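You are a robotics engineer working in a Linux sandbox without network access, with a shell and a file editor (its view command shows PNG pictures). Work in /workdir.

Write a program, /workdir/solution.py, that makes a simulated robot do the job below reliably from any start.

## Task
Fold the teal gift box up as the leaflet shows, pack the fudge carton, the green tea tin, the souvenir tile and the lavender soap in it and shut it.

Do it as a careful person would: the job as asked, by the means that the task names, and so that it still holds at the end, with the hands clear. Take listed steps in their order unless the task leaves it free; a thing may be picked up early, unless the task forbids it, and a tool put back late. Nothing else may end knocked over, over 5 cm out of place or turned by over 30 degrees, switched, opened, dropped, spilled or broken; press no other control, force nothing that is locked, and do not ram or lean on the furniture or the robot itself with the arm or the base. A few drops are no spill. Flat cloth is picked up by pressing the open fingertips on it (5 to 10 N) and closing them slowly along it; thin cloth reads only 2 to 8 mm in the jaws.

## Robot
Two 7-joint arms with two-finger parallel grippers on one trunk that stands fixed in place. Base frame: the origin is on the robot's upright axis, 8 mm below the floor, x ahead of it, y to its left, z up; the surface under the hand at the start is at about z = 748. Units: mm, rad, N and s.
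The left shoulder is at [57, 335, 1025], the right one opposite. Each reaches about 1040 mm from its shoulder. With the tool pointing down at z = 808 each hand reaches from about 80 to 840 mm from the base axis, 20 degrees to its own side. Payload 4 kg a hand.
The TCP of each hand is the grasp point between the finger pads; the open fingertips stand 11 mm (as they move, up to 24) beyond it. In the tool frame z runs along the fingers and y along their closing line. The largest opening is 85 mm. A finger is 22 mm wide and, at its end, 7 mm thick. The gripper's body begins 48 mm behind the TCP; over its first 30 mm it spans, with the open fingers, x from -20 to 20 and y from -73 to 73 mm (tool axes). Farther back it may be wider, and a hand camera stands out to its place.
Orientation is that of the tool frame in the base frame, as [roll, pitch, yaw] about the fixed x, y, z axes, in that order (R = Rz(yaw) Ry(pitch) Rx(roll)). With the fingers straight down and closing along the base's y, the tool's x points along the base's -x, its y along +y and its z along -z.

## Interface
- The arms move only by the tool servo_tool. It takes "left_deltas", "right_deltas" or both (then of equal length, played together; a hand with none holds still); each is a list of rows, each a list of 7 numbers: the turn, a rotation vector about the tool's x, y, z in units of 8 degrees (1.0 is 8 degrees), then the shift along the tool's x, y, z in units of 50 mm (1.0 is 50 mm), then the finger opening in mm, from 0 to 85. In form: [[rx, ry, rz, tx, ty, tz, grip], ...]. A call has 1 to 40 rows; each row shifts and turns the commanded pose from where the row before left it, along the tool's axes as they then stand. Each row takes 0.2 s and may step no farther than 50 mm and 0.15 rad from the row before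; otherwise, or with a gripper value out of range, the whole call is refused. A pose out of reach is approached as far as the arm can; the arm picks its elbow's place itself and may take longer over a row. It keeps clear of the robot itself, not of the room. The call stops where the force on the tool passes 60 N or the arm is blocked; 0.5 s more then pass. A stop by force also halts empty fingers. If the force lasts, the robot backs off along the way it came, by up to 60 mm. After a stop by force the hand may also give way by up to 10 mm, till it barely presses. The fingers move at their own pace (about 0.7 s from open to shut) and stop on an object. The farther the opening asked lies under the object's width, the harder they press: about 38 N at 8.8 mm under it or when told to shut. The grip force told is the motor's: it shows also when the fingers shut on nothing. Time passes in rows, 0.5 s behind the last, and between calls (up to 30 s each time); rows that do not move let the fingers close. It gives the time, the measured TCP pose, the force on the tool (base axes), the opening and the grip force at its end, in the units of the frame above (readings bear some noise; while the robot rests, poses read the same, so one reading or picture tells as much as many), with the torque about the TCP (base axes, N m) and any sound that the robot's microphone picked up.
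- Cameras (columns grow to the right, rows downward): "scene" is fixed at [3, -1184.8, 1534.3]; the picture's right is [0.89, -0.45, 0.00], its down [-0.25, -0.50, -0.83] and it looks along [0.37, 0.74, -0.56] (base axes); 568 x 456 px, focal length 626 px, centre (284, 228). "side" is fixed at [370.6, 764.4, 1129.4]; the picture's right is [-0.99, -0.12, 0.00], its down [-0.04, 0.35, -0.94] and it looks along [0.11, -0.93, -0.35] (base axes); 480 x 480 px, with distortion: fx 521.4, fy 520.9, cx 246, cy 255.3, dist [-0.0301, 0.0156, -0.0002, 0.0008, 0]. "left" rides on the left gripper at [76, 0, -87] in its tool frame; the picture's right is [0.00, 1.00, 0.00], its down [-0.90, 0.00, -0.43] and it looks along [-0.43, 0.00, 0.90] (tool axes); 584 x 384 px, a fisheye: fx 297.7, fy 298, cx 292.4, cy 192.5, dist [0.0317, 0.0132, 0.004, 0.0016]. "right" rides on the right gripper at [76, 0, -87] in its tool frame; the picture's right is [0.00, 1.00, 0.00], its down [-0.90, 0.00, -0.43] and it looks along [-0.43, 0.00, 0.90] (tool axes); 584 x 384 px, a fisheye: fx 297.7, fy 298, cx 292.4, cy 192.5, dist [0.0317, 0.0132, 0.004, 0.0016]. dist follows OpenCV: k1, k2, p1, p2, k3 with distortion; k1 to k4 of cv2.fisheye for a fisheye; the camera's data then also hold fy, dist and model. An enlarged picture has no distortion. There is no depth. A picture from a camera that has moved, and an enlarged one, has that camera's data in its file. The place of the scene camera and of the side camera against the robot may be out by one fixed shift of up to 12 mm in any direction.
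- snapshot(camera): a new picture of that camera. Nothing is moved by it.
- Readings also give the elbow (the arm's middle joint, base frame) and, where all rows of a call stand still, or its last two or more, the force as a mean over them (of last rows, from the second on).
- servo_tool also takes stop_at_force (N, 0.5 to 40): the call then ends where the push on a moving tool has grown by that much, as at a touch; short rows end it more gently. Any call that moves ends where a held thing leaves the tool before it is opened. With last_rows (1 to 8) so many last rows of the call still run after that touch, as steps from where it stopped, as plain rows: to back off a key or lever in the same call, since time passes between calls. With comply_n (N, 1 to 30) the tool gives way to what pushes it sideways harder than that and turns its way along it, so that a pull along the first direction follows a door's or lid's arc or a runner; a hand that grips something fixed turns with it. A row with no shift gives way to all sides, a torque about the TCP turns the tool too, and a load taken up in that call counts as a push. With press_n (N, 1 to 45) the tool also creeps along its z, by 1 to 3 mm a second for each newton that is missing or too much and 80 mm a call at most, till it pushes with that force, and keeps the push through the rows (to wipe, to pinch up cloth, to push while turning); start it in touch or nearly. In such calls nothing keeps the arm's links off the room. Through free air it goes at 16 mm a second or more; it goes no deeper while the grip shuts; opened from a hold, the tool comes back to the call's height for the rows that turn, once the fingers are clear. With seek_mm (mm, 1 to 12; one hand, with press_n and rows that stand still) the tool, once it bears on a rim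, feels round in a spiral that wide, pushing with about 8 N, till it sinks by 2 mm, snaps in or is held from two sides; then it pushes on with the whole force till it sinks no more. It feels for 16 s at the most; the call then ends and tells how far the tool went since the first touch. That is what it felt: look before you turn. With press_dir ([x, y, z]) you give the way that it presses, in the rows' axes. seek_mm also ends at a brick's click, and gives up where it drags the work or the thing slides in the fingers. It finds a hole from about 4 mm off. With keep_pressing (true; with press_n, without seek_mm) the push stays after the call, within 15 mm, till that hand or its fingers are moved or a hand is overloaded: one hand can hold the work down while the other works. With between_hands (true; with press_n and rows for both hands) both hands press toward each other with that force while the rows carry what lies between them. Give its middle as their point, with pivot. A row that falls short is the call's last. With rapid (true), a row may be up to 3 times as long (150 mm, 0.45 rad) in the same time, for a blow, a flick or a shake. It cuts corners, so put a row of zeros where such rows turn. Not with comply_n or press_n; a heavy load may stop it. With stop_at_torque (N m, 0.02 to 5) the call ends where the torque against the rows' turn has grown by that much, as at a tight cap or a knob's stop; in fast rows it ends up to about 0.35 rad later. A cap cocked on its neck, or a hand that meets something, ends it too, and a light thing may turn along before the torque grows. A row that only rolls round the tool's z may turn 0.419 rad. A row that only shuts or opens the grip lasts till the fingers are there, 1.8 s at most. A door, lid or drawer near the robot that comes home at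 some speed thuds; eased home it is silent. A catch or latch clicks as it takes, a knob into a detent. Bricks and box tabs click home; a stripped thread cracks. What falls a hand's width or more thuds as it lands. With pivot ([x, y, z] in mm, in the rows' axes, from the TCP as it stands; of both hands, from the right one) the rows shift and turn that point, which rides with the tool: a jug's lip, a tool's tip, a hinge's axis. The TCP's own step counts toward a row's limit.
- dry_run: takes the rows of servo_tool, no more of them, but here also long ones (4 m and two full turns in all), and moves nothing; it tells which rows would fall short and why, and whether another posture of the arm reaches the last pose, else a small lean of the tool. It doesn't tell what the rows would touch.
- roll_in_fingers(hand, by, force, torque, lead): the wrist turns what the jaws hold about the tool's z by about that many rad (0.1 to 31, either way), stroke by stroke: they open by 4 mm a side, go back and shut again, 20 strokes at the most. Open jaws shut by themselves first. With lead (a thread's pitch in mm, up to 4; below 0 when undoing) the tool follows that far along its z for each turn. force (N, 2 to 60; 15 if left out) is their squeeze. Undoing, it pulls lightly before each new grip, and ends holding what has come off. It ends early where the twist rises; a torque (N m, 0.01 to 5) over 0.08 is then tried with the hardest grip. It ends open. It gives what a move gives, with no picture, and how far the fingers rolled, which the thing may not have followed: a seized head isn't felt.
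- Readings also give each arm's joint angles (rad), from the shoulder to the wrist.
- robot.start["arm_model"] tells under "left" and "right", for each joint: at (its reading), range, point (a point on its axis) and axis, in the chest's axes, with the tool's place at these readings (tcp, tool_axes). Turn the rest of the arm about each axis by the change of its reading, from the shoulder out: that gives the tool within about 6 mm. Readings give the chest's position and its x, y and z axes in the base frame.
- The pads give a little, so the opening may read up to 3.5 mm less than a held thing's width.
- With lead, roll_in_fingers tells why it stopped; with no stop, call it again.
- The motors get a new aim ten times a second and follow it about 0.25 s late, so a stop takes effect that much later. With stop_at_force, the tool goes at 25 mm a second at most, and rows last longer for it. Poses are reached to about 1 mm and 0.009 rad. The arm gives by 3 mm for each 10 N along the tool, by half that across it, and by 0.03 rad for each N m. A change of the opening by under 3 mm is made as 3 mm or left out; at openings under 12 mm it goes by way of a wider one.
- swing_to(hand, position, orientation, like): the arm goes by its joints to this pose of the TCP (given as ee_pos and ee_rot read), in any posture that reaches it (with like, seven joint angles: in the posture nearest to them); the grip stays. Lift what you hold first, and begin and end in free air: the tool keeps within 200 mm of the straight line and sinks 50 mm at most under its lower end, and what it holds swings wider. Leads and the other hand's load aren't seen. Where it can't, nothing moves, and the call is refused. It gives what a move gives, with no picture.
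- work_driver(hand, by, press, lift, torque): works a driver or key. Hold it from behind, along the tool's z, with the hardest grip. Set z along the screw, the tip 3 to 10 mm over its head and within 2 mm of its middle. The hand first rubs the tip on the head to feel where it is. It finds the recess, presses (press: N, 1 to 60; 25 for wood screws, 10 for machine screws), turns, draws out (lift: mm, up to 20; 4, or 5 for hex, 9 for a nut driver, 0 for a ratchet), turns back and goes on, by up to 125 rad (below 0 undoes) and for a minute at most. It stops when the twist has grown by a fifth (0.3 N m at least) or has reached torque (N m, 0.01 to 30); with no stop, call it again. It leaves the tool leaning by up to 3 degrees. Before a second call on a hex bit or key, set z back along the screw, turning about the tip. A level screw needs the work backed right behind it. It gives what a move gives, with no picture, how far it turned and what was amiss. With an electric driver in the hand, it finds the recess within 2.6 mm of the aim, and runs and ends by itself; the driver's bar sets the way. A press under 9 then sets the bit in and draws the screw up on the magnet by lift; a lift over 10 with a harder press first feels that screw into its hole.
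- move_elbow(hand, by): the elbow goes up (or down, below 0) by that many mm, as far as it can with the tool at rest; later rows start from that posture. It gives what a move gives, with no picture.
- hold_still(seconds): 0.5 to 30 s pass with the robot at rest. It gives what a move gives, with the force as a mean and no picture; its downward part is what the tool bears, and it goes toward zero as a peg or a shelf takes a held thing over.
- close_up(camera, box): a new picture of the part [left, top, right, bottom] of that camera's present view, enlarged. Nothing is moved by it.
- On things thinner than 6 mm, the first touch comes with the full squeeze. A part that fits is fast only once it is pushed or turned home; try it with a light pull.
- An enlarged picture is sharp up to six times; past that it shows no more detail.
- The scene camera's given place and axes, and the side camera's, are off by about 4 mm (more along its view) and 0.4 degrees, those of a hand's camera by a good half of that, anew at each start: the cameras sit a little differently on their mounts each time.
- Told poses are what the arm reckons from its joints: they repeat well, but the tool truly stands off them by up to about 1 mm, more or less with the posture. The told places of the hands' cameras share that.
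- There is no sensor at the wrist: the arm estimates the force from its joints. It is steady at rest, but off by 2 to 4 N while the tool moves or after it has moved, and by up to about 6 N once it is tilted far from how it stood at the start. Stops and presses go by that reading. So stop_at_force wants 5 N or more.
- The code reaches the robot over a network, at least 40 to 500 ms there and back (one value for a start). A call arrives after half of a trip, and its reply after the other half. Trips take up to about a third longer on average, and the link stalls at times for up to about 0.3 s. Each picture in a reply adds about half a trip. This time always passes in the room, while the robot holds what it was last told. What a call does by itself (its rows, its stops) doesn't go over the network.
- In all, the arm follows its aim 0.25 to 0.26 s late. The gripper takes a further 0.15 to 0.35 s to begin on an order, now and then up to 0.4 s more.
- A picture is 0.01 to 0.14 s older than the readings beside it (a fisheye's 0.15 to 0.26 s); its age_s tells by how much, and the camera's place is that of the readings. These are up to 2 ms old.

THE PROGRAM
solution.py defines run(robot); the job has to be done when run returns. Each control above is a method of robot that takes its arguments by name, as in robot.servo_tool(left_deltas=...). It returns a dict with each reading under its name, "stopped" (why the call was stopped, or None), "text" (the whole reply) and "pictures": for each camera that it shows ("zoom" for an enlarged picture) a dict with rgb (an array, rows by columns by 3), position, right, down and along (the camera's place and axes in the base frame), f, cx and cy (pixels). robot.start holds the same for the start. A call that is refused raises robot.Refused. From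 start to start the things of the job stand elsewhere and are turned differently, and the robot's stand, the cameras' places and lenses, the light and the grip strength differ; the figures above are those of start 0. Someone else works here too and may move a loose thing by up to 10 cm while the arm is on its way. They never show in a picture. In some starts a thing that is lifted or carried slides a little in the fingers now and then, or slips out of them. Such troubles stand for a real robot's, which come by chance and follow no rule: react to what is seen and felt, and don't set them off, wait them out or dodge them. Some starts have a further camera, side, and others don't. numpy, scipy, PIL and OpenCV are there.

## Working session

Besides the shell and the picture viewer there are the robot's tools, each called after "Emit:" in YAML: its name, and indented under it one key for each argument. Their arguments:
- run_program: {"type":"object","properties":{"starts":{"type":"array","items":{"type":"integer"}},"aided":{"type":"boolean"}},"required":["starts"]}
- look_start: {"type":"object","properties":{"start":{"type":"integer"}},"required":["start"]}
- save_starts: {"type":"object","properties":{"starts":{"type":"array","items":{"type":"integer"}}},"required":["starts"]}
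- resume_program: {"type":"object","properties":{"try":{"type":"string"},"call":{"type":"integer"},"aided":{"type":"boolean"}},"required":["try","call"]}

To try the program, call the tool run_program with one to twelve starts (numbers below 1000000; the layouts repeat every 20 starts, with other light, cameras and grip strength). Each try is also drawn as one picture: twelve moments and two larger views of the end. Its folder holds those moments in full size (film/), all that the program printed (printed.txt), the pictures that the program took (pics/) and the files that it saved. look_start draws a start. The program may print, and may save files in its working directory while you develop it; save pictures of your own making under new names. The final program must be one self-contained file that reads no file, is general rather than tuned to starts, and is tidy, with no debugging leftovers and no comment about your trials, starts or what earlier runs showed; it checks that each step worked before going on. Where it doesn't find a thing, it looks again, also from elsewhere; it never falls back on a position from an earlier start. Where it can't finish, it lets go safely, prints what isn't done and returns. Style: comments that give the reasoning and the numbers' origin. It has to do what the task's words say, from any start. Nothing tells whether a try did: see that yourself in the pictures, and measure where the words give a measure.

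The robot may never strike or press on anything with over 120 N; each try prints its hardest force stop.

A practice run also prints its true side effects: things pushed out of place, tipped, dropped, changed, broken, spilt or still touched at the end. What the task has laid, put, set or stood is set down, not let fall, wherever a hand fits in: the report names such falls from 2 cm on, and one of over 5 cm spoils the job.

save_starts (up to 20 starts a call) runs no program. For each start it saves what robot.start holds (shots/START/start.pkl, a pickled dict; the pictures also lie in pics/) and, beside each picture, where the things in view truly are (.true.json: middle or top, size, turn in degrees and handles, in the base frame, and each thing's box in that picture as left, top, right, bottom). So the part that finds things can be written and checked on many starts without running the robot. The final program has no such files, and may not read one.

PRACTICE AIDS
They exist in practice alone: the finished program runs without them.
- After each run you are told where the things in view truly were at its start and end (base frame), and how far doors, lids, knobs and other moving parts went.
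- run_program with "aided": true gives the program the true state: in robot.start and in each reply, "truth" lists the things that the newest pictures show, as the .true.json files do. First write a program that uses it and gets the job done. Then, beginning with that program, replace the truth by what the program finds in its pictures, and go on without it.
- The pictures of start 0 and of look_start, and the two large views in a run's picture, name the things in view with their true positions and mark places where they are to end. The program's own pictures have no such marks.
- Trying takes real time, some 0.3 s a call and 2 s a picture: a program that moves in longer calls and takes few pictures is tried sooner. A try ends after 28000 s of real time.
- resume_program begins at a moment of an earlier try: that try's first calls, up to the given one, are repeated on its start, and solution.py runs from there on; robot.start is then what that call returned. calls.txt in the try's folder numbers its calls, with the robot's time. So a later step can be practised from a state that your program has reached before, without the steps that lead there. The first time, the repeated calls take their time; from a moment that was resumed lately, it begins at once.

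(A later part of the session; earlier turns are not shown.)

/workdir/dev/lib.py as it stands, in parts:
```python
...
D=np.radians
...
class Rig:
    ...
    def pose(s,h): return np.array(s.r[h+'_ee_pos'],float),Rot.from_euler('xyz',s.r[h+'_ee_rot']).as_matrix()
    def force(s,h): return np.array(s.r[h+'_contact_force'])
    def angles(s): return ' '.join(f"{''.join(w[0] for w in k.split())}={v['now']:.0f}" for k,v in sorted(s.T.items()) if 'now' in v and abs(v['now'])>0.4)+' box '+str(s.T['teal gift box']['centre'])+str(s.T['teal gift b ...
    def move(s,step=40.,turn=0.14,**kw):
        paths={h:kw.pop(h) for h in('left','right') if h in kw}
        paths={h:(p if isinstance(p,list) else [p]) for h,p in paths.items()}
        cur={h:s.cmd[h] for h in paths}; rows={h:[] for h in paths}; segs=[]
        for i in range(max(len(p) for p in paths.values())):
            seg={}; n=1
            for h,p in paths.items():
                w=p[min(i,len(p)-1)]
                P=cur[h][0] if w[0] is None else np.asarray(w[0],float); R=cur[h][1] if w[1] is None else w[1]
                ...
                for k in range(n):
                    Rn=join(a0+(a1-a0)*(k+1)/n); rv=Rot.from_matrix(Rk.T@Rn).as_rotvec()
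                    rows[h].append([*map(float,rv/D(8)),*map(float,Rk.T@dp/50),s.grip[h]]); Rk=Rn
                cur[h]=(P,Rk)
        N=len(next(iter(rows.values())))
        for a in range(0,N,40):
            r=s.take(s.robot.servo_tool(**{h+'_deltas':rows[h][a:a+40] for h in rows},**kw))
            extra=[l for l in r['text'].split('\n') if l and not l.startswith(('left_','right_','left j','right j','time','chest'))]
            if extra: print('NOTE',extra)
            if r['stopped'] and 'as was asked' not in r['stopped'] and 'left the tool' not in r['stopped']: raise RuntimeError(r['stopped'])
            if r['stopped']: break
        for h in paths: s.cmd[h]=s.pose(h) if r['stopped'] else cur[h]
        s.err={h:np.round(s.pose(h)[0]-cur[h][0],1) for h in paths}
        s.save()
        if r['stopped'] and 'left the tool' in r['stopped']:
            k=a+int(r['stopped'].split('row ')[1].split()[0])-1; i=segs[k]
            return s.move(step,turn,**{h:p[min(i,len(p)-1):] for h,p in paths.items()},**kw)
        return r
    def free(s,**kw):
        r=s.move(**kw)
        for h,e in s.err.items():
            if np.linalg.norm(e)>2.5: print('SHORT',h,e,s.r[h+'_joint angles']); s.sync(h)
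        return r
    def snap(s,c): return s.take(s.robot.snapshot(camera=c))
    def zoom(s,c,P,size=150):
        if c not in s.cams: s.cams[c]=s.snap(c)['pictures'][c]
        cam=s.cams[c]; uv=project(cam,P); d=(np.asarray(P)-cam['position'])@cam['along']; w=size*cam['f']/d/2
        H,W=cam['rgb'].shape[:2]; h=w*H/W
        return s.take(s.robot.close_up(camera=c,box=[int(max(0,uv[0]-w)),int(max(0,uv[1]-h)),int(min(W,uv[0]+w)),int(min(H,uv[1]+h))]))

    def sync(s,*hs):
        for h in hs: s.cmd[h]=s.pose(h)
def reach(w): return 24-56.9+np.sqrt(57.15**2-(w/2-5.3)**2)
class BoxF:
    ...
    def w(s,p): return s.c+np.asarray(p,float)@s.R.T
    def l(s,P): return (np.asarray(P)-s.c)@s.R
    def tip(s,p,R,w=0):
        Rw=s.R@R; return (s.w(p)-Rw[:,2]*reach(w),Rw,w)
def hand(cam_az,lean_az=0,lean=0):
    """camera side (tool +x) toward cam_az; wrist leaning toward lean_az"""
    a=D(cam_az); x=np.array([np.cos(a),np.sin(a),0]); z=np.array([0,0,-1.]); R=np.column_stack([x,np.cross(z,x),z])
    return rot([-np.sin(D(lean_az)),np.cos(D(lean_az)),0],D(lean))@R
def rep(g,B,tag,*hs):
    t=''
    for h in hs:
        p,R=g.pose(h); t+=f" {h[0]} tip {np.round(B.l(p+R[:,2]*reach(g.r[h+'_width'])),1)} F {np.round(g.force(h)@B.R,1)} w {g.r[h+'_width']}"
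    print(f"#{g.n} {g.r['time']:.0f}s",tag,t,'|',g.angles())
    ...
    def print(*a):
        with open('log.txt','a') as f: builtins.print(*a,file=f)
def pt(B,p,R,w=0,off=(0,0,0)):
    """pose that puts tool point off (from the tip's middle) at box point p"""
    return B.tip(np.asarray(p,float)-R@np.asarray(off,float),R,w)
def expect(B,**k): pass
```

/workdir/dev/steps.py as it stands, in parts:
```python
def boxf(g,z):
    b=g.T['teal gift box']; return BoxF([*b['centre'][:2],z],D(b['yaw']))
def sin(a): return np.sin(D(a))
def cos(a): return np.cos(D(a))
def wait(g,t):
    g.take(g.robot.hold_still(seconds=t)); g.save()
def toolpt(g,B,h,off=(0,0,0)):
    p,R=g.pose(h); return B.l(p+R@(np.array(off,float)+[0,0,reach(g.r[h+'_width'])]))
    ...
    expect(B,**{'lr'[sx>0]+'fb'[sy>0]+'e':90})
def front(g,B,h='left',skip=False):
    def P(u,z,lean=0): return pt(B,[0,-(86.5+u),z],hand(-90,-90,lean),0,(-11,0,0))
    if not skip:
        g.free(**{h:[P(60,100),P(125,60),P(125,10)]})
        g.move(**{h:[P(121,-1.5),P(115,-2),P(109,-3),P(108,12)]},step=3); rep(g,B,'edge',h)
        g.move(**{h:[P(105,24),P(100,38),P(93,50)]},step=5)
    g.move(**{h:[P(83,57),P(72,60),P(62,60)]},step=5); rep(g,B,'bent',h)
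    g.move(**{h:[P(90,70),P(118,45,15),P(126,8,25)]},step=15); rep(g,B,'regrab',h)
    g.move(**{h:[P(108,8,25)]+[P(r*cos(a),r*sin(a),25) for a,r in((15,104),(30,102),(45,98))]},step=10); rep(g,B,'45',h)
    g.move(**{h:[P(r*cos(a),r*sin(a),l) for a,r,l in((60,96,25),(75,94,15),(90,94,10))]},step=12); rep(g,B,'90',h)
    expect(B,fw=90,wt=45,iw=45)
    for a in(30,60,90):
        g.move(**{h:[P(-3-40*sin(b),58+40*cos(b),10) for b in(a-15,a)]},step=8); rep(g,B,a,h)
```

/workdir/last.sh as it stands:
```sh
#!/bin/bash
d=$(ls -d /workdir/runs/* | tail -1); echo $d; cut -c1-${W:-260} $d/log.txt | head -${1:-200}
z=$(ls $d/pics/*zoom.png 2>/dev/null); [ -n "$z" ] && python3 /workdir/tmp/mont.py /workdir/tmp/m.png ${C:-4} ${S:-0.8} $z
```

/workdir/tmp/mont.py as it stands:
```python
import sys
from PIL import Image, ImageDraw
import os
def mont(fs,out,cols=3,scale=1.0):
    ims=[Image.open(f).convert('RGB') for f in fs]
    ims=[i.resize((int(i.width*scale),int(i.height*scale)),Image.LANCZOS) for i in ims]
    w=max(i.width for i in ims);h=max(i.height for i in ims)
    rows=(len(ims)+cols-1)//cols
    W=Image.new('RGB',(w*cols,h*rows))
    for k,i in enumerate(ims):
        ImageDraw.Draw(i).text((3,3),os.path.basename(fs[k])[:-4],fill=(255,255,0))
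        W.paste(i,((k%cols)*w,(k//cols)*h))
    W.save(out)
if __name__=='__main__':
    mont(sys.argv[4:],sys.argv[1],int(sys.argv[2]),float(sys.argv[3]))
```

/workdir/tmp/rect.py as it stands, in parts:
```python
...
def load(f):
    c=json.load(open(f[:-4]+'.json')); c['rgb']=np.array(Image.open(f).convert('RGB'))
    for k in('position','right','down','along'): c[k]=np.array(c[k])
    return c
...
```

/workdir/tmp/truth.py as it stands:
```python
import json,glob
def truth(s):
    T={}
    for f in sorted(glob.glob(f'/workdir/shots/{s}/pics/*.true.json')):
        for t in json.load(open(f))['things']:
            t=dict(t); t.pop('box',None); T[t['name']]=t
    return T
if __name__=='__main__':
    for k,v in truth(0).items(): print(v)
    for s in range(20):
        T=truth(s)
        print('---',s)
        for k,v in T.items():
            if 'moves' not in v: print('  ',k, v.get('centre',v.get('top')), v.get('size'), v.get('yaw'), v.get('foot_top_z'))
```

```bash
cd /workdir && C=3 S=1 ./last.sh
```

```text
/workdir/runs/019_start11
#1 137s bent  l tip [  -0.5 -157.    61.4] F [-0.8 -4.7  2.7] w 0.0 | fw=3 iw=13 lfe=93 ls=67 rfe=86 rs=65 wt=72 box [471.0, 39.0, 740.0]-177.0 tilt 0
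#2 139s regrab  l tip [   0.2 -218.3    4.3] F [0.4 0.2 1.3] w 0.0 | lfe=93 ls=67 rfe=86 rs=65 wt=33 box [471.0, 39.0, 740.0]-177.0 tilt 0
#3 142s 45  l tip [   0.8 -162.1   65.4] F [-0.4 -2.3  0.4] w 0.0 | fw=14 iw=6 lfe=93 ls=67 rfe=86 rs=65 wt=58 box [471.0, 39.0, 740.0]-177.0 tilt 0
#4 145s 90  l tip [  1.  -94.5  92. ] F [-0.1  0.2 -0.3] w 0.0 | fw=12 lfe=93 ls=67 rfe=86 rs=65 wt=33 box [471.0, 40.0, 740.0]-177.0 tilt 0
#5 146s 30  l tip [  1.2 -71.5  91. ] F [-1.  -0.6  1.2] w 0.0 | fw=12 lfe=93 ls=67 rfe=86 rs=65 wt=33 box [471.0, 40.0, 740.0]-177.0 tilt 0
#6 148s 60  l tip [  0.9 -56.5  76.6] F [-0.3 -0.2  0.8] w 0.0 | fw=12 lfe=93 ls=67 rfe=86 rs=65 wt=33 box [471.0, 40.0, 740.0]-177.0 tilt 0
#7 149s 90  l tip [  2.  -51.   57.1] F [-0.1 -0.3  1.6] w 0.0 | fw=12 lfe=93 ls=67 rfe=86 rs=65 wt=33 box [472.0, 40.0, 740.0]-177.0 tilt 0
#10 151s more  l tip [  1.4 -37.1  40.3] F [-0.5 -1.3 -0.1] w 0.0 | fw=12 lfe=93 ls=67 rfe=86 rs=65 wt=33 box [472.0, 40.0, 740.0]-177.0 tilt 0
#11 152s more  l tip [  1.2 -42.2  28.5] F [ 1.  -0.7  0.4] w 0.0 | fw=12 lfe=93 ls=67 rfe=86 rs=65 wt=33 box [472.0, 40.0, 740.0]-177.0 tilt 0
#14 160s rel  l tip [  1.4 -74.4 123.3] F [-0.2 -0.9  0.9] w 0.0 | fw=12 lfe=93 ls=67 rfe=86 rs=65 wt=33 box [472.0, 40.0, 740.0]-177.0 tilt 0
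```

View /workdir/tmp/m.png

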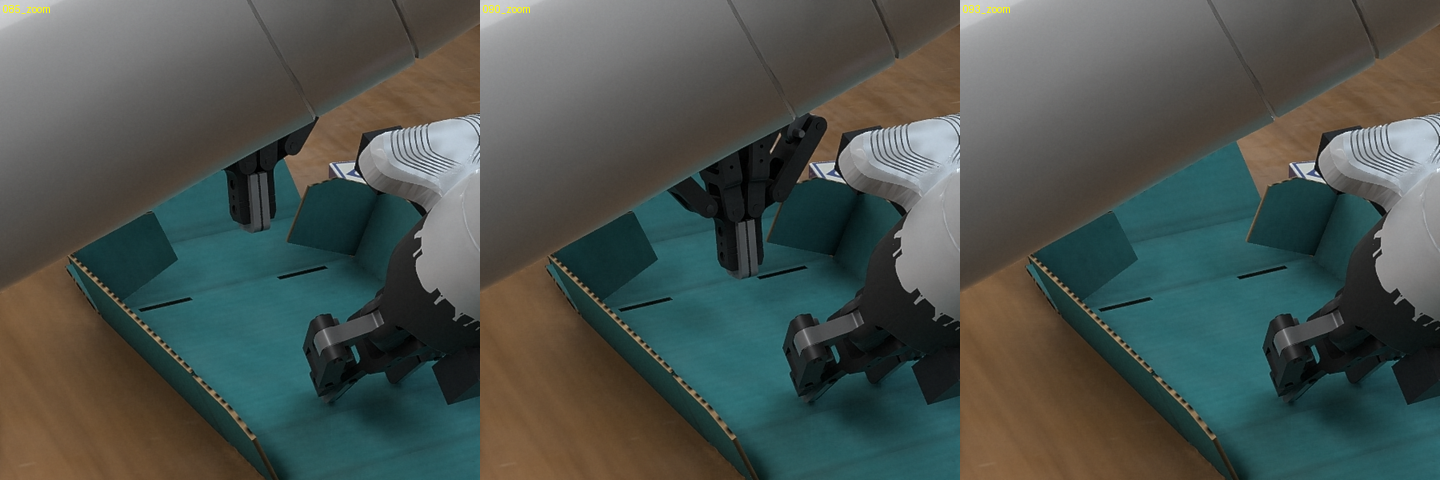

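```bash
cd /workdir && for r in 008 009 010; do echo $r; cat runs/${r}_start0/log.txt 2>/dev/null | cut -c1-170 | tail -22; done
```

```text
008
[[ 0.  -1.   0.1]
 [-1.  -0.  -0. ]
 [ 0.  -0.1 -1. ]]
{'right': array([-0.1, -0.1, -0.1])}
{'left': array([ 0.2,  0.5, -0.3])}
{'left': array([-0.3, -0.1,  0.1]), 'right': array([-0.3, -0.1, -0.3])}
10s hold  l tip [44.5  0.7  7.6] F [ 2.8 -3.1 18.4] w 82.9 |  box [434.0, -49.0, 750.0]-175.0 tilt 0
12s   r tip [-117.9    9.8    3.8] F [0.7 1.5 4.6] w 70.5 |  box [434.0, -49.0, 750.0]-175.0 tilt 0
13s   r tip [-112.9    9.4    3.7] F [-0.2  0.5  3.3] w 70.8 |  box [434.0, -49.0, 750.0]-175.0 tilt 0
14s   r tip [-110.4    9.6    3.6] F [-2.   0.5  0.2] w 70.8 |  box [434.0, -49.0, 750.0]-175.0 tilt 0
16s   r tip [-109.5   10.2    3.8] F [-6.5 -0.7 -0.1] w 71.3 |  box [433.0, -50.0, 750.0]-175.0 tilt 0
18s 5  r tip [-109.3   10.5    7.5] F [-4.5  0.2 -0.2] w 71.3 | left side=4 box [433.0, -50.0, 750.0]-176.0 tilt 0
19s 10  r tip [-108.7   10.8   11.2] F [-5.6 -0.3 -0.9] w 71.3 | left side=8 box [433.0, -50.0, 750.0]-176.0 tilt 0
21s 15  r tip [-107.7   10.9   15.2] F [-5.9 -0.3 -3.5] w 71.3 | left side=12 box [433.0, -50.0, 750.0]-176.0 tilt 0
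22s 20  r tip [-102.4    9.6   20.5] F [ 1.1 -0.2  1.4] w 70.5 |  box [433.0, -50.0, 750.0]-176.0 tilt 0
24s 30  r tip [-98.6  10.   28.7] F [1.  0.2 1. ] w 70.5 |  box [433.0, -50.0, 750.0]-176.0 tilt 0
26s 40  r tip [-93.9   9.9  28.5] F [1.2 0.4 0.5] w 70.5 |  box [433.0, -50.0, 750.0]-176.0 tilt 0
009
19s 5  r tip [-107.5   13.     9.7] F [-12.8  -0.2   0.3] w 72.5 | left side=8 box [433.0, -51.0, 750.0]-176.0 tilt 0
20s 10  r tip [-106.7   13.    13.8] F [-12.3   1.1   0.4] w 72.5 | left side=12 box [432.0, -51.0, 750.0]-176.0 tilt 0
22s 15  r tip [-105.5   13.1   17.4] F [-12.    0.1   0.3] w 72.5 | left side=16 box [432.0, -51.0, 750.0]-176.0 tilt 0
23s 20  r tip [-104.3   13.2   21.6] F [-11.9   1.4   0.3] w 71.9 | left side=20 box [432.0, -51.0, 750.0]-176.0 tilt 0
25s 25  r tip [-102.8   13.2   25.7] F [-10.1   1.4   0.7] w 71.9 | left side=25 box [432.0, -51.0, 750.0]-176.0 tilt 0
27s 30  r tip [-100.3   13.    30. ] F [-9.4  0.8  2.4] w 71.9 | left side=30 box [432.0, -51.0, 750.0]-176.0 tilt 0
28s 40  r tip [-95.4  13.3  37.2] F [-9.1  3.1  2.7] w 71.9 | left side=39 box [432.0, -51.0, 750.0]-176.0 tilt 0
30s -115  r tip [-89.7  13.2  42.3] F [-12.3   1.9   7.2] w 72.5 | left side=47 box [432.0, -51.0, 750.0]-176.0 tilt 0
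33s rel  | left side=20 box [432.0, -51.0, 750.0]-176.0 tilt 0
36s -104  r tip [-69.4  10.1  35.8] F [ 1.3 -0.5  0.9] w 70.5 | left side=20 box [432.0, -51.0, 750.0]-176.0 tilt 0
38s rel  | left side=20 box [432.0, -51.0, 750.0]-176.0 tilt 0
41s -93  r tip [-58.3  10.3  35.4] F [ 0.9 -0.1  1. ] w 70.5 | left side=20 box [432.0, -51.0, 750.0]-176.0 tilt 0
44s rel  | left side=20 box [432.0, -51.0, 750.0]-176.0 tilt 0
49s wait  | left side=20 box [432.0, -51.0, 750.0]-176.0 tilt 0
53s -84  r tip [-49.7  10.2  35.7] F [ 1.1 -0.2  1.5] w 70.5 | left side=20 box [432.0, -51.0, 750.0]-176.0 tilt 0
56s rel  | left side=20 box [432.0, -51.0, 750.0]-176.0 tilt 0
62s wait  | left side=20 box [433.0, -51.0, 750.0]-176.0 tilt 0
67s -74  r tip [-39.4  10.2  35.7] F [ 1.9 -0.7  1. ] w 70.5 | left side=20 box [433.0, -51.0, 750.0]-176.0 tilt 0
70s rel  | left side=20 box [433.0, -51.0, 750.0]-176.0 tilt 0
76s wait  | left side=20 box [433.0, -51.0, 750.0]-176.0 tilt 0
107s wait  | left side=20 box [433.0, -52.0, 750.0]-176.0 tilt 0
107s pic  | left side=20 box [433.0, -52.0, 750.0]-176.0 tilt 0
010
/workdir/runs/010_start0
{'right': array([-8.6, -1.4, 44.8])}
38s under  r tip [-134.4   10.4   40.6] F [-0.3 -0.9  1.1] w 0.0 | left side=20 box [432.0, -51.0, 750.0]-176.0 tilt 0
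41s 70  r tip [-105.2   10.9   52.8] F [ 1.1 -0.6  0.7] w 0.0 | left side=20 box [432.0, -51.0, 750.0]-176.0 tilt 0
43s rel  | left side=20 box [432.0, -51.0, 750.0]-176.0 tilt 0
49s wait  | left side=20 box [432.0, -51.0, 750.0]-176.0 tilt 0
52s 90  r tip [-92.6  10.7  53.6] F [0.7 0.1 0.9] w 0.0 | left side=20 box [432.0, -51.0, 750.0]-176.0 tilt 0
54s rel  | left side=20 box [432.0, -51.0, 750.0]-176.0 tilt 0
60s wait  | left side=20 box [432.0, -51.0, 750.0]-176.0 tilt 0
65s 110  r tip [-78.9  11.   49.3] F [0.5 0.1 0.7] w 0.0 | left side=20 box [433.0, -51.0, 750.0]-176.0 tilt 0
67s rel  | left side=20 box [433.0, -51.0, 750.0]-176.0 tilt 0
73s wait  | left side=20 box [433.0, -51.0, 750.0]-176.0 tilt 0
77s 125  r tip [-71.6  11.1  44.3] F [ 1.  -0.1  0.2] w 0.0 | left side=20 box [433.0, -51.0, 750.0]-176.0 tilt 0
79s rel  | left side=20 box [433.0, -51.0, 750.0]-176.0 tilt 0
85s wait  | left side=20 box [433.0, -51.0, 750.0]-176.0 tilt 0
88s 140  r tip [-64.4  10.4  37.2] F [ 0.9 -0.6  1.4] w 0.0 | left side=20 box [433.0, -51.0, 750.0]-176.0 tilt 0
91s rel  | left side=20 box [433.0, -51.0, 750.0]-176.0 tilt 0
96s wait  | left side=20 box [433.0, -51.0, 750.0]-176.0 tilt 0
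127s wait  | left side=20 box [433.0, -52.0, 750.0]-176.0 tilt 0
127s pic  | left side=20 box [433.0, -52.0, 750.0]-176.0 tilt 0
```

```bash
cd /workdir && cat > dev/e7.py <<'EOF'
def run(robot):
    g=Rig(robot); B=boxf(g,739); sx=-1; az=180
    if g.r['time']==0: g.move(right=B.tip([0,40,9],hand(-90,90,36),40))
    def P(u,z,lean=0,y=-25): return pt(B,[sx*(91.5+u),y,z],hand(az,az,lean),0,(-11,0,0))
    def A(a,r=42): return P(r*cos(a)+1.5*sin(a)-2.5*sin(a),1.5+r*sin(a)+cos(a))
    g.free(left=[P(30,90),P(30,35)])
    g.move(left=[A(90),A(110),A(125)],step=8)
    for a in(130,137,144,151,158):
        g.move(left=A(a),step=5); rep(g,B,a,'left')
    g.zoom('scene',B.w([-60,-40,20]),250)
    wait(g,8); rep(g,B,'w','left')
    g.move(left=[A(140),A(120),A(90),P(20,40),P(20,90)],step=10); rep(g,B,'rel','left')
EOF
cat dev/lib.py dev/steps.py dev/e7.py > solution.py; python3 dev/mock.py 11
```

```text
#4 130; #5 137; #6 144; #7 151; #8 158; #10 w; #11 rel; time 22.999999999999996
```

Emit:
resume_program:
  try: "016_start11"
  call: 16
  aided: true

```text
start 11: the program ran to its end; ended at 60 s after 11 calls; force stops 0; side effects: gr box is still touched; picture: runs/020_start11/film.png
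truly, at the start (base frame, mm): teal gift box middle [467.0, 40.0, 740.0], turned -178.0 degrees; fudge carton middle [498.0, 310.0, 749.0], turned -111.0 degrees; teal gift box inside top [467.0, 38.0, 742.0], turned -178.0 degrees; green tea tin middle [289.0, 285.0, 749.0], turned -66.0 degrees; souvenir tile middle [628.0, 226.0, 747.0], turned 78.0 degrees; lavender soap middle [474.0, -396.0, 749.0], turned 43.0 degrees; teal gift box inner wall middle [460.0, 215.0, 740.0], turned to -0.0 degrees (shut 90.0, open 0.0); teal gift box wall top middle [461.0, 185.0, 740.0], turned to -0.0 degrees (shut 90.0, open 0.0); teal gift box front wall middle [462.0, 154.0, 740.0], turned to -0.0 degrees (shut 90.0, open 0.0); teal gift box lid middle [476.0, -184.0, 740.0], turned to 0.0 degrees (shut 90.0, open 0.0); teal gift box back wall middle [472.0, -75.0, 740.0], turned to -0.0 degrees (shut 90.0, open 0.0); teal gift box right lid wing middle [368.0, -192.0, 740.0], turned to 0.0 degrees (shut 90.0, open 0.0); teal gift box right back ear middle [353.0, -78.0, 740.0], turned to 0.0 degrees (shut 90.0, open 0.0); teal gift box left front ear middle [581.0, 157.0, 740.0], turned to -0.0 degrees (shut 90.0, open 0.0); teal gift box right front ear middle [343.0, 147.0, 740.0], turned to -0.0 degrees (shut 90.0, open 0.0); teal gift box left lid wing middle [585.0, -183.0, 740.0], turned to 0.0 degrees (shut 90.0, open 0.0)
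truly, at the end (base frame, mm): teal gift box middle [466.0, 41.0, 740.0], turned -177.0 degrees; fudge carton middle [498.0, 310.0, 749.0], turned -111.0 degrees; teal gift box inside top [466.0, 39.0, 742.0], turned -177.0 degrees; green tea tin middle [289.0, 285.0, 749.0], turned -66.0 degrees; souvenir tile middle [628.0, 226.0, 747.0], turned 78.0 degrees; lavender soap middle [474.0, -396.0, 749.0], turned 43.0 degrees; teal gift box back wall middle [472.0, -73.0, 740.0], turned to 0.0 degrees (shut 90.0, open 0.0); teal gift box left side middle [558.0, 45.0, 768.0], turned to 89.1 degrees (shut 90.0, open 0.0); teal gift box left back ear middle [573.0, -65.0, 768.0], turned to -19.7 degrees (shut 90.0, open 0.0); teal gift box left front ear middle [563.0, 156.0, 768.0], turned to -19.7 degrees (shut 90.0, open 0.0); teal gift box right side middle [347.0, 35.0, 740.0], turned to 0.0 degrees (shut 90.0, open 0.0); teal gift box right back ear middle [353.0, -78.0, 740.0], turned to 0.0 degrees (shut 90.0, open 0.0); teal gift box front wall middle [461.0, 155.0, 740.0], turned to -0.0 degrees (shut 90.0, open 0.0); teal gift box lid middle [477.0, -182.0, 740.0], turned to -0.0 degrees (shut 90.0, open 0.0); teal gift box wall top middle [459.0, 186.0, 740.0], turned to -0.0 degrees (shut 90.0, open 0.0); teal gift box right front ear middle [342.0, 147.0, 740.0], turned to -0.0 degrees (shut 90.0, open 0.0)
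truly, parts that move: teal gift box inner wall turns from 90 (shut) to 0 (open) degrees: -0 at the start, -0 to -0 on the way, 0 at the end; teal gift box wall top turns from 90 (shut) to 0 (open) degrees: -0 at the start, -0 to -0 on the way, -0 at the end; teal gift box front wall turns from 90 (shut) to 0 (open) degrees: -0 at the start, -0 to -0 on the way, -0 at the end; teal gift box lid turns from 90 (shut) to 0 (open) degrees: 0 at the start, 0 to 0 on the way, -0 at the end; teal gift box back wall turns from 90 (shut) to 0 (open) degrees: -0 at the start, -0 to -0 on the way, 0 at the end; teal gift box right lid wing turns from 90 (shut) to 0 (open) degrees: 0 at the start, 0 to 0 on the way, 0 at the end; teal gift box right back ear turns from 90 (shut) to 0 (open) degrees: 0 at the start, 0 to 0 on the way, 0 at the end; teal gift box left front ear turns from 90 (shut) to 0 (open) degrees: -0 at the start, -42.8 to -0 on the way, -19.7 at the end
```

```bash
cd /workdir && C=3 S=1 ./last.sh
```

```text
/workdir/runs/020_start11
#3 44s 130  l tip [-75.5 -25.   33.8] F [-3.8 -0.7  2.2] w 0.0 | ls=132 box [466.0, 41.0, 740.0]-177.0 tilt 0
#4 45s 137  l tip [-74.1 -25.   32.4] F [-5.3 -0.6  4.1] w 0.0 | ls=134 box [466.0, 41.0, 740.0]-177.0 tilt 0
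#5 46s 144  l tip [-71.9 -25.2  30. ] F [-6.3 -0.9  8.6] w 0.0 | lbe=-6 lfe=-6 ls=138 box [466.0, 41.0, 740.0]-177.0 tilt 0
#6 47s 151  l tip [-69.7 -25.3  28.1] F [-6.  -0.5  8.5] w 0.0 | lbe=-15 lfe=-15 ls=142 box [466.0, 41.0, 740.0]-177.0 tilt 0
#7 48s 158  l tip [-68.3 -25.1  26.2] F [-5.  -3.6 13.2] w 0.0 | lbe=-23 lfe=-23 ls=145 box [466.0, 41.0, 740.0]-177.0 tilt 0
#10 56s w  l tip [-66.4 -25.   23.1] F [-3.7 -2.7  9.5] w 0.0 | lbe=-43 lfe=-43 ls=150 box [466.0, 41.0, 740.0]-177.0 tilt 0
#11 60s rel  l tip [-122.5  -24.5   90.4] F [-0.4  1.   0.7] w 0.0 | lbe=-20 lfe=-20 ls=89 box [466.0, 41.0, 740.0]-177.0 tilt 0
```

```bash
cd /workdir
python3 - <<'EOF'
s=open('dev/steps.py').read()
a=s.index("def front")
s=s[:a]+'''def front(g,B,h='left',skip=False):
    def P(u,z,lean=0): return pt(B,[0,-(86.5+u),z],hand(-90,-90,lean),0,(-11,0,0))
    if not skip:
        g.free(**{h:[P(60,100),P(125,60),P(125,10)]})
        g.move(**{h:[P(121,-1.5),P(115,-2),P(109,-3),P(108,12)]},step=3); rep(g,B,'edge',h)
        g.move(**{h:[P(105,24),P(100,38),P(93,50)]},step=5)
    g.move(**{h:[P(83,56),P(72,59),P(62,59),P(54,58)]},step=5); rep(g,B,'bent',h)
    wait(g,2)
    def G(fw,al,w,s=36): return B.tip([0,-(86.5+55*cos(fw)+s*cos(al)),1.5+55*sin(fw)+s*sin(al)],hand(180,-90,90-al),w)
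    g.move(**{h:[P(70,72),P(90,80)]},step=15); rep(g,B,'rel',h)
    expect(B,wt=45)
    g.free(**{h:[G(0,55,50,85),G(0,55,50,42)]})
    g.move(**{h:G(0,55,0,42)}); rep(g,B,'pinch',h)
    g.move(**{h:[G(fw,55+fw*.6,0,42) for fw in range(10,91,10)]},step=12); rep(g,B,'up',h)
    wait(g,4)
    g.move(**{h:[G(fw,55+fw*.6,0,42) for fw in (80,70,60,50)]},step=15)
    g.move(**{h:G(50,85,50,42)}); g.move(**{h:G(50,85,60,80)}); rep(g,B,'rel',h)
    expect(B,fw=50,wt=35)
def roll(g,B,h='left'):
    def T(u,z,lean,w): return B.tip(np.array([0,-(86.5+u),z])+w/2*np.array([0,cos(lean),sin(lean)]),hand(180,-90,lean),w)
    g.free(**{h:[T(120,90,30,60),T(115,28,50,60)]})
    g.move(**{h:T(40,31,50,60)},step=10); rep(g,B,'vert',h); expect(B,fw=90,wt=60)
    g.move(**{h:T(0,31,50,60)},step=6); rep(g,B,'60',h); expect(B,wt=90,iw=90)
    g.zoom('scene',B.w([0,-80,50]),260)
    g.move(**{h:T(0,35,25,50)},turn=.07); rep(g,B,'90',h)
    g.move(**{h:T(0,33,0,40)},turn=.07); rep(g,B,'124',h)
    g.zoom('side',B.w([0,-80,40]),220)
    for z,w in((27,35),(22,30),(18,24),(16,18)):
        g.move(**{h:T(0,z,0,w)},step=2); rep(g,B,(z,w),h)
    g.zoom('side',B.w([0,-80,40]),220)
    P,R,_=T(1.5,16,0,9.6); g.move(**{h:(P,R,0)}); wait(g,.5); rep(g,B,'shut',h)
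    g.zoom('side',B.w([0,-80,40]),220)
'''
open('dev/steps.py','w').write(s)
EOF
cat > dev/e7.py <<'EOF'
def run(robot):
    g=Rig(robot); B=BoxF([471,40,739],D(-177)); expect(B,ls=66,rs=66,lfe=90,rfe=90)
    if g.r['time']==0: g.move(right=B.tip([0,68,10],hand(-90,90,42),40))
    front(g,B,skip=True); roll(g,B)
EOF
cat dev/lib.py dev/steps.py dev/e7.py > solution.py; python3 dev/mock.py 11
```

```text
#3 bent; #5 rel; #7 pinch; #8 up; #12 rel;    !! 14 box=0.1(left:inner-iw)
#14 vert; #15 60; #17 90; #18 124; #20 (27, 35);    !! 21 box=3.6(left:foll-wt)
#21 (22, 30);    !! 22 box=0.7(left:inner-fw)
#22 (18, 24);    !! 23 box=-1.1(left:inner-fw)
#23 (16, 18);    !! 25 box=-0.6(left:foll-iw)
#26 shut; time 52.80000000000001
```

Emit:
resume_program:
  try: "018_start11"
  call: 51
  aided: true

```text
start 11: the program ran to its end; ended at 218 s after 44 calls; force stops 0; side effects: gr box is still touched; gr box front is still touched; gr box inner is still touched; picture: runs/021_start11/film.png
truly, at the start (base frame, mm): teal gift box middle [467.0, 40.0, 740.0], turned -178.0 degrees; fudge carton middle [498.0, 310.0, 749.0], turned -111.0 degrees; teal gift box inside top [467.0, 38.0, 742.0], turned -178.0 degrees; green tea tin middle [289.0, 285.0, 749.0], turned -66.0 degrees; souvenir tile middle [628.0, 226.0, 747.0], turned 78.0 degrees; lavender soap middle [474.0, -396.0, 749.0], turned 43.0 degrees; teal gift box inner wall middle [460.0, 215.0, 740.0], turned to -0.0 degrees (shut 90.0, open 0.0); teal gift box wall top middle [461.0, 185.0, 740.0], turned to -0.0 degrees (shut 90.0, open 0.0); teal gift box front wall middle [462.0, 154.0, 740.0], turned to -0.0 degrees (shut 90.0, open 0.0); teal gift box lid middle [476.0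, -184.0, 740.0], turned to 0.0 degrees (shut 90.0, open 0.0); teal gift box back wall middle [472.0, -75.0, 740.0], turned to -0.0 degrees (shut 90.0, open 0.0); teal gift box right lid wing middle [368.0, -192.0, 740.0], turned to 0.0 degrees (shut 90.0, open 0.0); teal gift box right back ear middle [353.0, -78.0, 740.0], turned to 0.0 degrees (shut 90.0, open 0.0); teal gift box left front ear middle [581.0, 157.0, 740.0], turned to -0.0 degrees (shut 90.0, open 0.0); teal gift box right front ear middle [343.0, 147.0, 740.0], turned to -0.0 degrees (shut 90.0, open 0.0); teal gift box left lid wing middle [585.0, -183.0, 740.0], turned to 0.0 degrees (shut 90.0, open 0.0)
truly, at the end (base frame, mm): teal gift box middle [471.0, 48.0, 740.0], turned -177.0 degrees; fudge carton middle [498.0, 310.0, 749.0], turned -111.0 degrees; teal gift box inside top [471.0, 46.0, 742.0], turned -177.0 degrees; green tea tin middle [289.0, 285.0, 749.0], turned -66.0 degrees; souvenir tile middle [628.0, 226.0, 747.0], turned 78.0 degrees; lavender soap middle [474.0, -396.0, 749.0], turned 43.0 degrees; teal gift box wall top middle [466.0, 133.0, 796.0], turned to 76.3 degrees (shut 90.0, open 0.0); teal gift box inner wall middle [468.0, 102.0, 796.0], turned to 16.8 degrees (shut 90.0, open 0.0); teal gift box front wall middle [466.0, 135.0, 768.0], turned to 88.2 degrees (shut 90.0, open 0.0); teal gift box back wall middle [476.0, -66.0, 740.0], turned to 0.0 degrees (shut 90.0, open 0.0); teal gift box left front ear middle [535.0, 119.0, 769.0], turned to 122.3 degrees (shut 90.0, open 0.0); teal gift box right front ear middle [398.0, 110.0, 769.0], turned to 125.7 degrees (shut 90.0, open 0.0); teal gift box left back ear middle [569.0, -60.0, 768.0], turned to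 0.0 degrees (shut 90.0, open 0.0); teal gift box right back ear middle [383.0, -69.0, 768.0], turned to 0.1 degrees (shut 90.0, open 0.0); teal gift box left side middle [564.0, 53.0, 768.0], turned to 86.7 degrees (shut 90.0, open 0.0); teal gift box right side middle [377.0, 43.0, 768.0], turned to 86.6 degrees (shut 90.0, open 0.0)
truly, parts that move: teal gift box inner wall turns from 90 (shut) to 0 (open) degrees: -0 at the start, -3.2 to 16.8 on the way, 16.8 at the end; teal gift box wall top turns from 90 (shut) to 0 (open) degrees: -0 at the start, -0 to 77.9 on the way, 76.3 at the end; teal gift box front wall turns from 90 (shut) to 0 (open) degrees: -0 at the start, -0 to 98.2 on the way, 88.2 at the end; teal gift box lid turns from 90 (shut) to 0 (open) degrees: 0 at the start, 0 to 0 on the way, -0 at the end; teal gift box back wall turns from 90 (shut) to 0 (open) degrees: -0 at the start, -0 to 0.8 on the way, 0 at the end; teal gift box right lid wing turns from 90 (shut) to 0 (open) degrees: 0 at the start, 0 to 0 on the way, 0 at the end; teal gift box right back ear turns from 90 (shut) to 0 (open) degrees: 0 at the start, 0 to 0.1 on the way, 0.1 at the end; teal gift box left front ear turns from 90 (shut) to 0 (open) degrees: -0 at the start, -0 to 132 on the way, 122.3 at the end
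```

```bash
cd /workdir && C=4 S=.9 ./last.sh
```

```text
/workdir/runs/021_start11
#1 137s bent  l tip [   0.3 -148.2   59.2] F [ 0.  -3.2  1.3] w 0.0 | fw=8 iw=13 lfe=93 ls=67 rfe=86 rs=65 wt=76 box [471.0, 39.0, 740.0]-177.0 tilt 0
#3 141s rel  l tip [   1.5 -184.    80.3] F [-1.6  0.1  0.6] w 0.0 | lfe=93 ls=67 rfe=86 rs=65 wt=41 box [471.0, 39.0, 740.0]-177.0 tilt 0
SHORT left [-0.8 -4.   0.3] [-0.332, 0.756, -0.244, 2.025, -0.84, 0.616, 0.848]
#5 146s pinch  l tip [  -0.6 -165.1   36.4] F [ 0.2 -0.  -0.2] w 3.2 | fw=3 iw=4 lfe=93 ls=67 rfe=86 rs=65 wt=48 box [471.0, 40.0, 740.0]-177.0 tilt 0
#6 150s up  l tip [ -0.3 -75.2  96.7] F [-0.1 -3.1 -1.9] w 3.2 | bw=1 fw=85 iw=-3 lfe=93 ls=67 rfe=89 rs=65 wt=28 box [471.0, 40.0, 741.0]-177.0 tilt 1
#10 160s rel  l tip [   0.1 -128.8  124. ] F [0.2 0.4 1.1] w 60.8 | fw=46 lfe=93 ls=67 rfe=86 rs=65 wt=36 box [472.0, 40.0, 740.0]-177.0 tilt 0
#12 164s vert  l tip [  -0.4 -107.7   54.6] F [ 0.4 -0.8  0.6] w 60.8 | fw=73 iw=2 lfe=93 ls=67 rfe=86 rs=65 wt=50 box [472.0, 40.0, 740.0]-177.0 tilt 0
#13 166s 60  l tip [  0.1 -68.1  54.8] F [-0.6 -3.   0.7] w 60.8 | fw=95 iw=2 lfe=116 ls=70 rfe=117 rs=68 wt=50 box [472.0, 40.0, 740.0]-177.0 tilt 0
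#16 168s 90  l tip [ -0.4 -63.1  55.9] F [ 2.7 -3.1 19.9] w 53.3 | fw=98 iw=11 lfe=129 ls=75 rfe=131 rs=74 wt=56 box [472.0, 40.0, 740.0]-177.0 tilt 0
#17 171s 124  l tip [ -2.3 -65.7  38.7] F [-1.2 -2.2 10.2] w 47.5 | fw=97 iw=10 lfe=130 ls=76 rfe=130 rs=76 wt=61 box [472.0, 40.0, 740.0]-177.0 tilt 0
#20 172s (27, 35)  l tip [ -2.5 -65.7  37.6] F [ 0.5  0.6 16.3] w 48.8 | fw=97 iw=11 lfe=130 ls=76 rfe=131 rs=76 wt=61 box [472.0, 40.0, 740.0]-177.0 tilt 0
#21 173s (22, 30)  l tip [ -2.7 -65.4  35.4] F [ 1.3  3.2 17.8] w 50.4 | fw=97 iw=16 lfe=131 ls=77 rfe=131 rs=77 wt=58 box [472.0, 40.0, 740.0]-177.0 tilt 0
NOTE ['stopped in row 3 (left hand): the held thing left the tool; the commanded pose is now the measured one']
NOTE ['stopped in row 9 (left hand): the held thing left the tool; the commanded pose is now the measured one']
NOTE ['stopped in row 9 (left hand): the held thing left the tool; the commanded pose is now the measured one']
NOTE ['stopped in row 8 (left hand): the held thing left the tool; the commanded pose is now the measured one']
NOTE ['stopped in row 8 (left hand): the held thing left the tool; the commanded pose is now the measured one']
NOTE ['stopped in row 8 (left hand): the held thing left the tool; the commanded pose is now the measured one']
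NOTE ['stopped in row 7 (left hand): the held thing left the tool; the commanded pose is now the measured one']
NOTE ['stopped in row 7 (left hand): the held thing left the tool; the commanded pose is now the measured one']
NOTE ['stopped in row 7 (left hand): the held thing left the tool; the commanded pose is now the measured one']
#31 197s (18, 24)  l tip [ -3.7 -68.7  28.3] F [ 0.9  3.  15.7] w 52.0 | fw=93 iw=16 lfe=132 ls=84 rfe=134 rs=84 wt=70 box [473.0, 41.0, 740.0]-177.0 tilt 0
NOTE ['stopped in row 2 (left hand): the held thing left the tool; the commanded pose is now the measured one']
NOTE ['stopped in row 7 (left hand): the held thing left the tool; the commanded pose is now the measured one']
NOTE ['stopped in row 7 (left hand): the held thing left the tool; the commanded pose is now the measured one']
NOTE ['stopped in row 6 (left hand): the held thing left the tool; the commanded pose is now the measured one']
NOTE ['stopped in row 6 (left hand): the held thing left the tool; the commanded pose is now the measured one']
NOTE ['stopped in row 6 (left hand): the held thing left the tool; the commanded pose is now the measured one']
NOTE ['stopped in row 5 (left hand): the held thing left the tool; the commanded pose is now the measured one']
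NOTE ['stopped in row 5 (left hand): the held thing left the tool; the commanded pose is now the measured one']
#40 216s (16, 18)  l tip [ -2.2 -73.5  24.6] F [ 0.1  3.5 11.5] w 52.7 | fw=90 iw=16 lfe=124 ls=86 rfe=128 rs=86 wt=75 box [471.0, 44.0, 740.0]-177.0 tilt 0
#43 218s shut  l tip [ -1.7 -78.7  24.3] F [-0.4  1.8 10.3] w 52.4 | fw=88 iw=17 lfe=122 ls=87 rfe=126 rs=87 wt=76 box [471.0, 48.0, 740.0]-177.0 tilt 0
```

View /workdir/tmp/m.png

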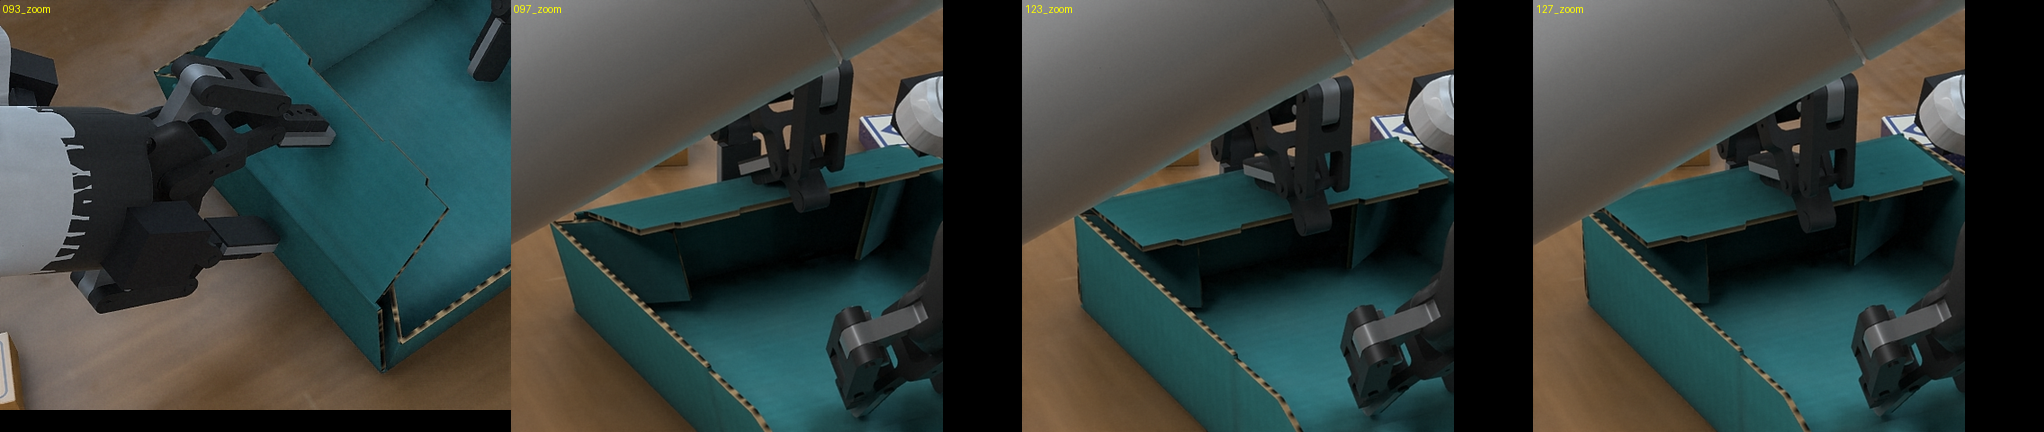

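```bash
cd /workdir
python3 - <<'EOF'
s=open('dev/steps.py').read()
a=s.index("def pry"); b=s.index("def front")
s=s[:a]+'''def hold(g,B,x,y,lean=36,h='right',z=-8):
    RB=hand(-90,90,lean); p=toolpt(g,B,h)
    if p[2]<30:
        P,R=g.pose(h); g.move(**{h:(P+[0,0,25],R,40)},step=10); g.sync(h)
        g.free(**{h:[B.tip([x,y,35],RB,40),B.tip([x,y,18],RB,40)]})
    else: g.free(**{h:[B.tip([x,y,90],RB,40),B.tip([x,y,18],RB,40)]})
    g.move(**{h:B.tip([x,y,z],RB,40)},step=4); rep(g,B,'hold',h)
def side(g,B,sx,over=159,y=0,h='left'):
    az=0 if sx>0 else 180; nm='lr'[sx>0]+'s'
    def P(u,z,lean=0,y=y): return pt(B,[sx*(91.5+u),y,z],hand(az,az,lean),0,(-11,0,0))
    def A(a,r=42): return P(r*cos(a)-sin(a),1.5+r*sin(a)+cos(a))
    def arc(z): return np.sqrt(55**2-z*z)
    g.free(**{h:[P(63,90,y=-110),P(63,60),P(63,10)]})
    g.move(**{h:[P(61,-1.5),P(55,-2),P(43,-3)]},step=4); rep(g,B,'edge',h)
    g.move(**{h:[P(arc(z)-13,z) for z in(3,8,13,19)]},step=2); rep(g,B,'19',h)
    g.move(**{h:[P(arc(z)-12,z) for z in(27,35)]},step=4); rep(g,B,'35',h)
    g.move(**{h:[P(46,38),P(62,30),P(62,5,10)]},step=10)
    B=boxf(g,B.c[2])
    g.move(**{h:[P(47,5,10),P(42,16,10),P(35,24,10),P(22,32,10),P(0,35),A(110),A(130)]},step=7)
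    g.move(**{h:[A(145),A(over)]},step=4); rep(g,B,'over',h); expect(B,**{nm:150})
    wait(g,8); rep(g,B,'held',h)
    g.move(**{h:[A(140),A(115),P(10,42)]},step=12); expect(B,**{nm:89})
    g.move(**{h:[P(20,90),P(20,90,y=-110)]}); rep(g,B,'rel')
def ear(g,B,h,sx,sy,over=150,hold=6):
    R=hand(180)
    def P(a,z=26,r=42,gap=0):
        a=D(a); d=np.array([-sx*np.sin(a),sy*np.cos(a),0]); n=np.array([sx*np.cos(a),sy*np.sin(a),0])
        ext=11*abs(n[0])+12*abs(n[1])
        return B.tip(np.array([sx*91.5,sy*83.3,z])+d*r+n*(ext+1.5+gap),R)
    g.free(**{h:[P(-40,90),P(-40)]})
    g.move(**{h:[P(a) for a in np.linspace(-40,over,14)]},step=16); rep(g,B,'ear',h)
    wait(g,hold)
    g.move(**{h:[P(over-20),P(105),P(80),P(70),P(70,80)]},step=20); rep(g,B,'rel')
    expect(B,**{'lr'[sx>0]+'fb'[sy>0]+'e':86})
    if sy<0:
        def S(x,z): return B.tip([sx*x,-60,z],R)
        g.move(**{h:[S(130,80),S(130,35)]}); g.move(**{h:S(100,35)},step=6); rep(g,B,'touch',h)
        g.move(**{h:[S(120,35),S(120,90)]},step=20); rep(g,B,'rel')
'''+s[b:]
s=s.replace("T(0,31,50,60)","T(3,31,50,60)").replace("T(0,35,25,50)","T(3,35,25,50)").replace("T(0,33,0,40)","T(2,33,0,40)").replace("T(0,z,0,w)","T(1.5,z,0,w)")
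s=s.replace("G(0,55,50,85),G(0,55,50,42)]})","G(0,55,50,85),G(0,55,50,42)]},step=25)")
open('dev/steps.py','w').write(s)
s=open('dev/lib.py').read()
s=s.replace("def move(s,step=40.,turn=0.14,**kw):","def move(s,step=40.,turn=0.14,depth=0,**kw):\n        if depth>3: raise RuntimeError('slips')").replace("return s.move(step,turn,","return s.move(step,turn,depth+1,")
s=s.replace("if extra: print('NOTE',extra)","if extra: print('NOTE',str(extra)[:70])")
s=s.replace("+' box '+str(s.T['teal gift box']['centre'])+str(s.T['teal gift box']['yaw'])+' tilt '+str(s.T['teal gift box']['tilt'])","+' box %d %d %d %d t%d'%(*s.T['teal gift box']['centre'],s.T['teal gift box']['yaw'],s.T['teal gift box']['tilt'])")
s=s.replace("""f" {h[0]} tip {np.round(B.l(p+R[:,2]*reach(g.r[h+'_width'])),1)} F {np.round(g.force(h)@B.R,1)} w {g.r[h+'_width']}\"""","""' %s %.0f,%.0f,%.0f F %.0f,%.0f,%.0f w%.1f'%(h[0],*B.l(p+R[:,2]*reach(g.r[h+'_width'])),*(g.force(h)@B.R),g.r[h+'_width'])""")
open('dev/lib.py','w').write(s)
EOF
cat > dev/e7.py <<'EOF'
def run(robot):
    g=Rig(robot); z=g.T['teal gift box']['foot_top_z'][0]; B=boxf(g,z); expect(B)
    hold(g,B,25,35); g.snap('scene'); side(g,B,-1)
    B=boxf(g,z); hold(g,B,-25,35); side(g,B,1)
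    B=boxf(g,z); hold(g,B,0,55,42,z=-3); B=boxf(g,z)
    ear(g,B,'left',1,-1); ear(g,B,'left',-1,-1); g.snap('side')
    B=boxf(g,z); front(g,B); roll(g,B)
EOF
cat dev/lib.py dev/steps.py dev/e7.py > solution.py; python3 dev/mock.py 11
```

```text
   !! 2 table=12.0(right:inner)
#2 hold; #5 edge; #6 19; #7 35; #10 over; #11 held; #13 rel;    !! 14 table=20.3(right:inner)
   !! 16 table=12.0(right:inner) box=1.5(right:coup-lbe)
#16 hold; #18 edge; #19 19; #20 35; #23 over; #24 held; #26 rel;    !! 27 table=20.3(right:inner) box=4.6(right:coup-lbe)
   !! 29 table=12.9(right:inner)
#29 hold; #31 ear; #33 rel; #35 touch; #36 rel; #38 ear; #40 rel; #42 touch; #43 rel; #46 edge; #48 bent; #50 rel; #52 pinch; #53 up; #57 rel;    !! 59 box=0.1(left:inner-iw)
#59 vert; #60 60; #62 90; #63 124; #65 (27, 35);    !! 66 box=4.6(left:inner-fw)
#66 (22, 30);    !! 67 box=2.1(left:inner-fw)
#67 (18, 24);    !! 68 box=0.3(left:inner-fw)
#68 (16, 18);    !! 70 box=-0.6(left:foll-iw)
#71 shut; time 159.19999999999996
```

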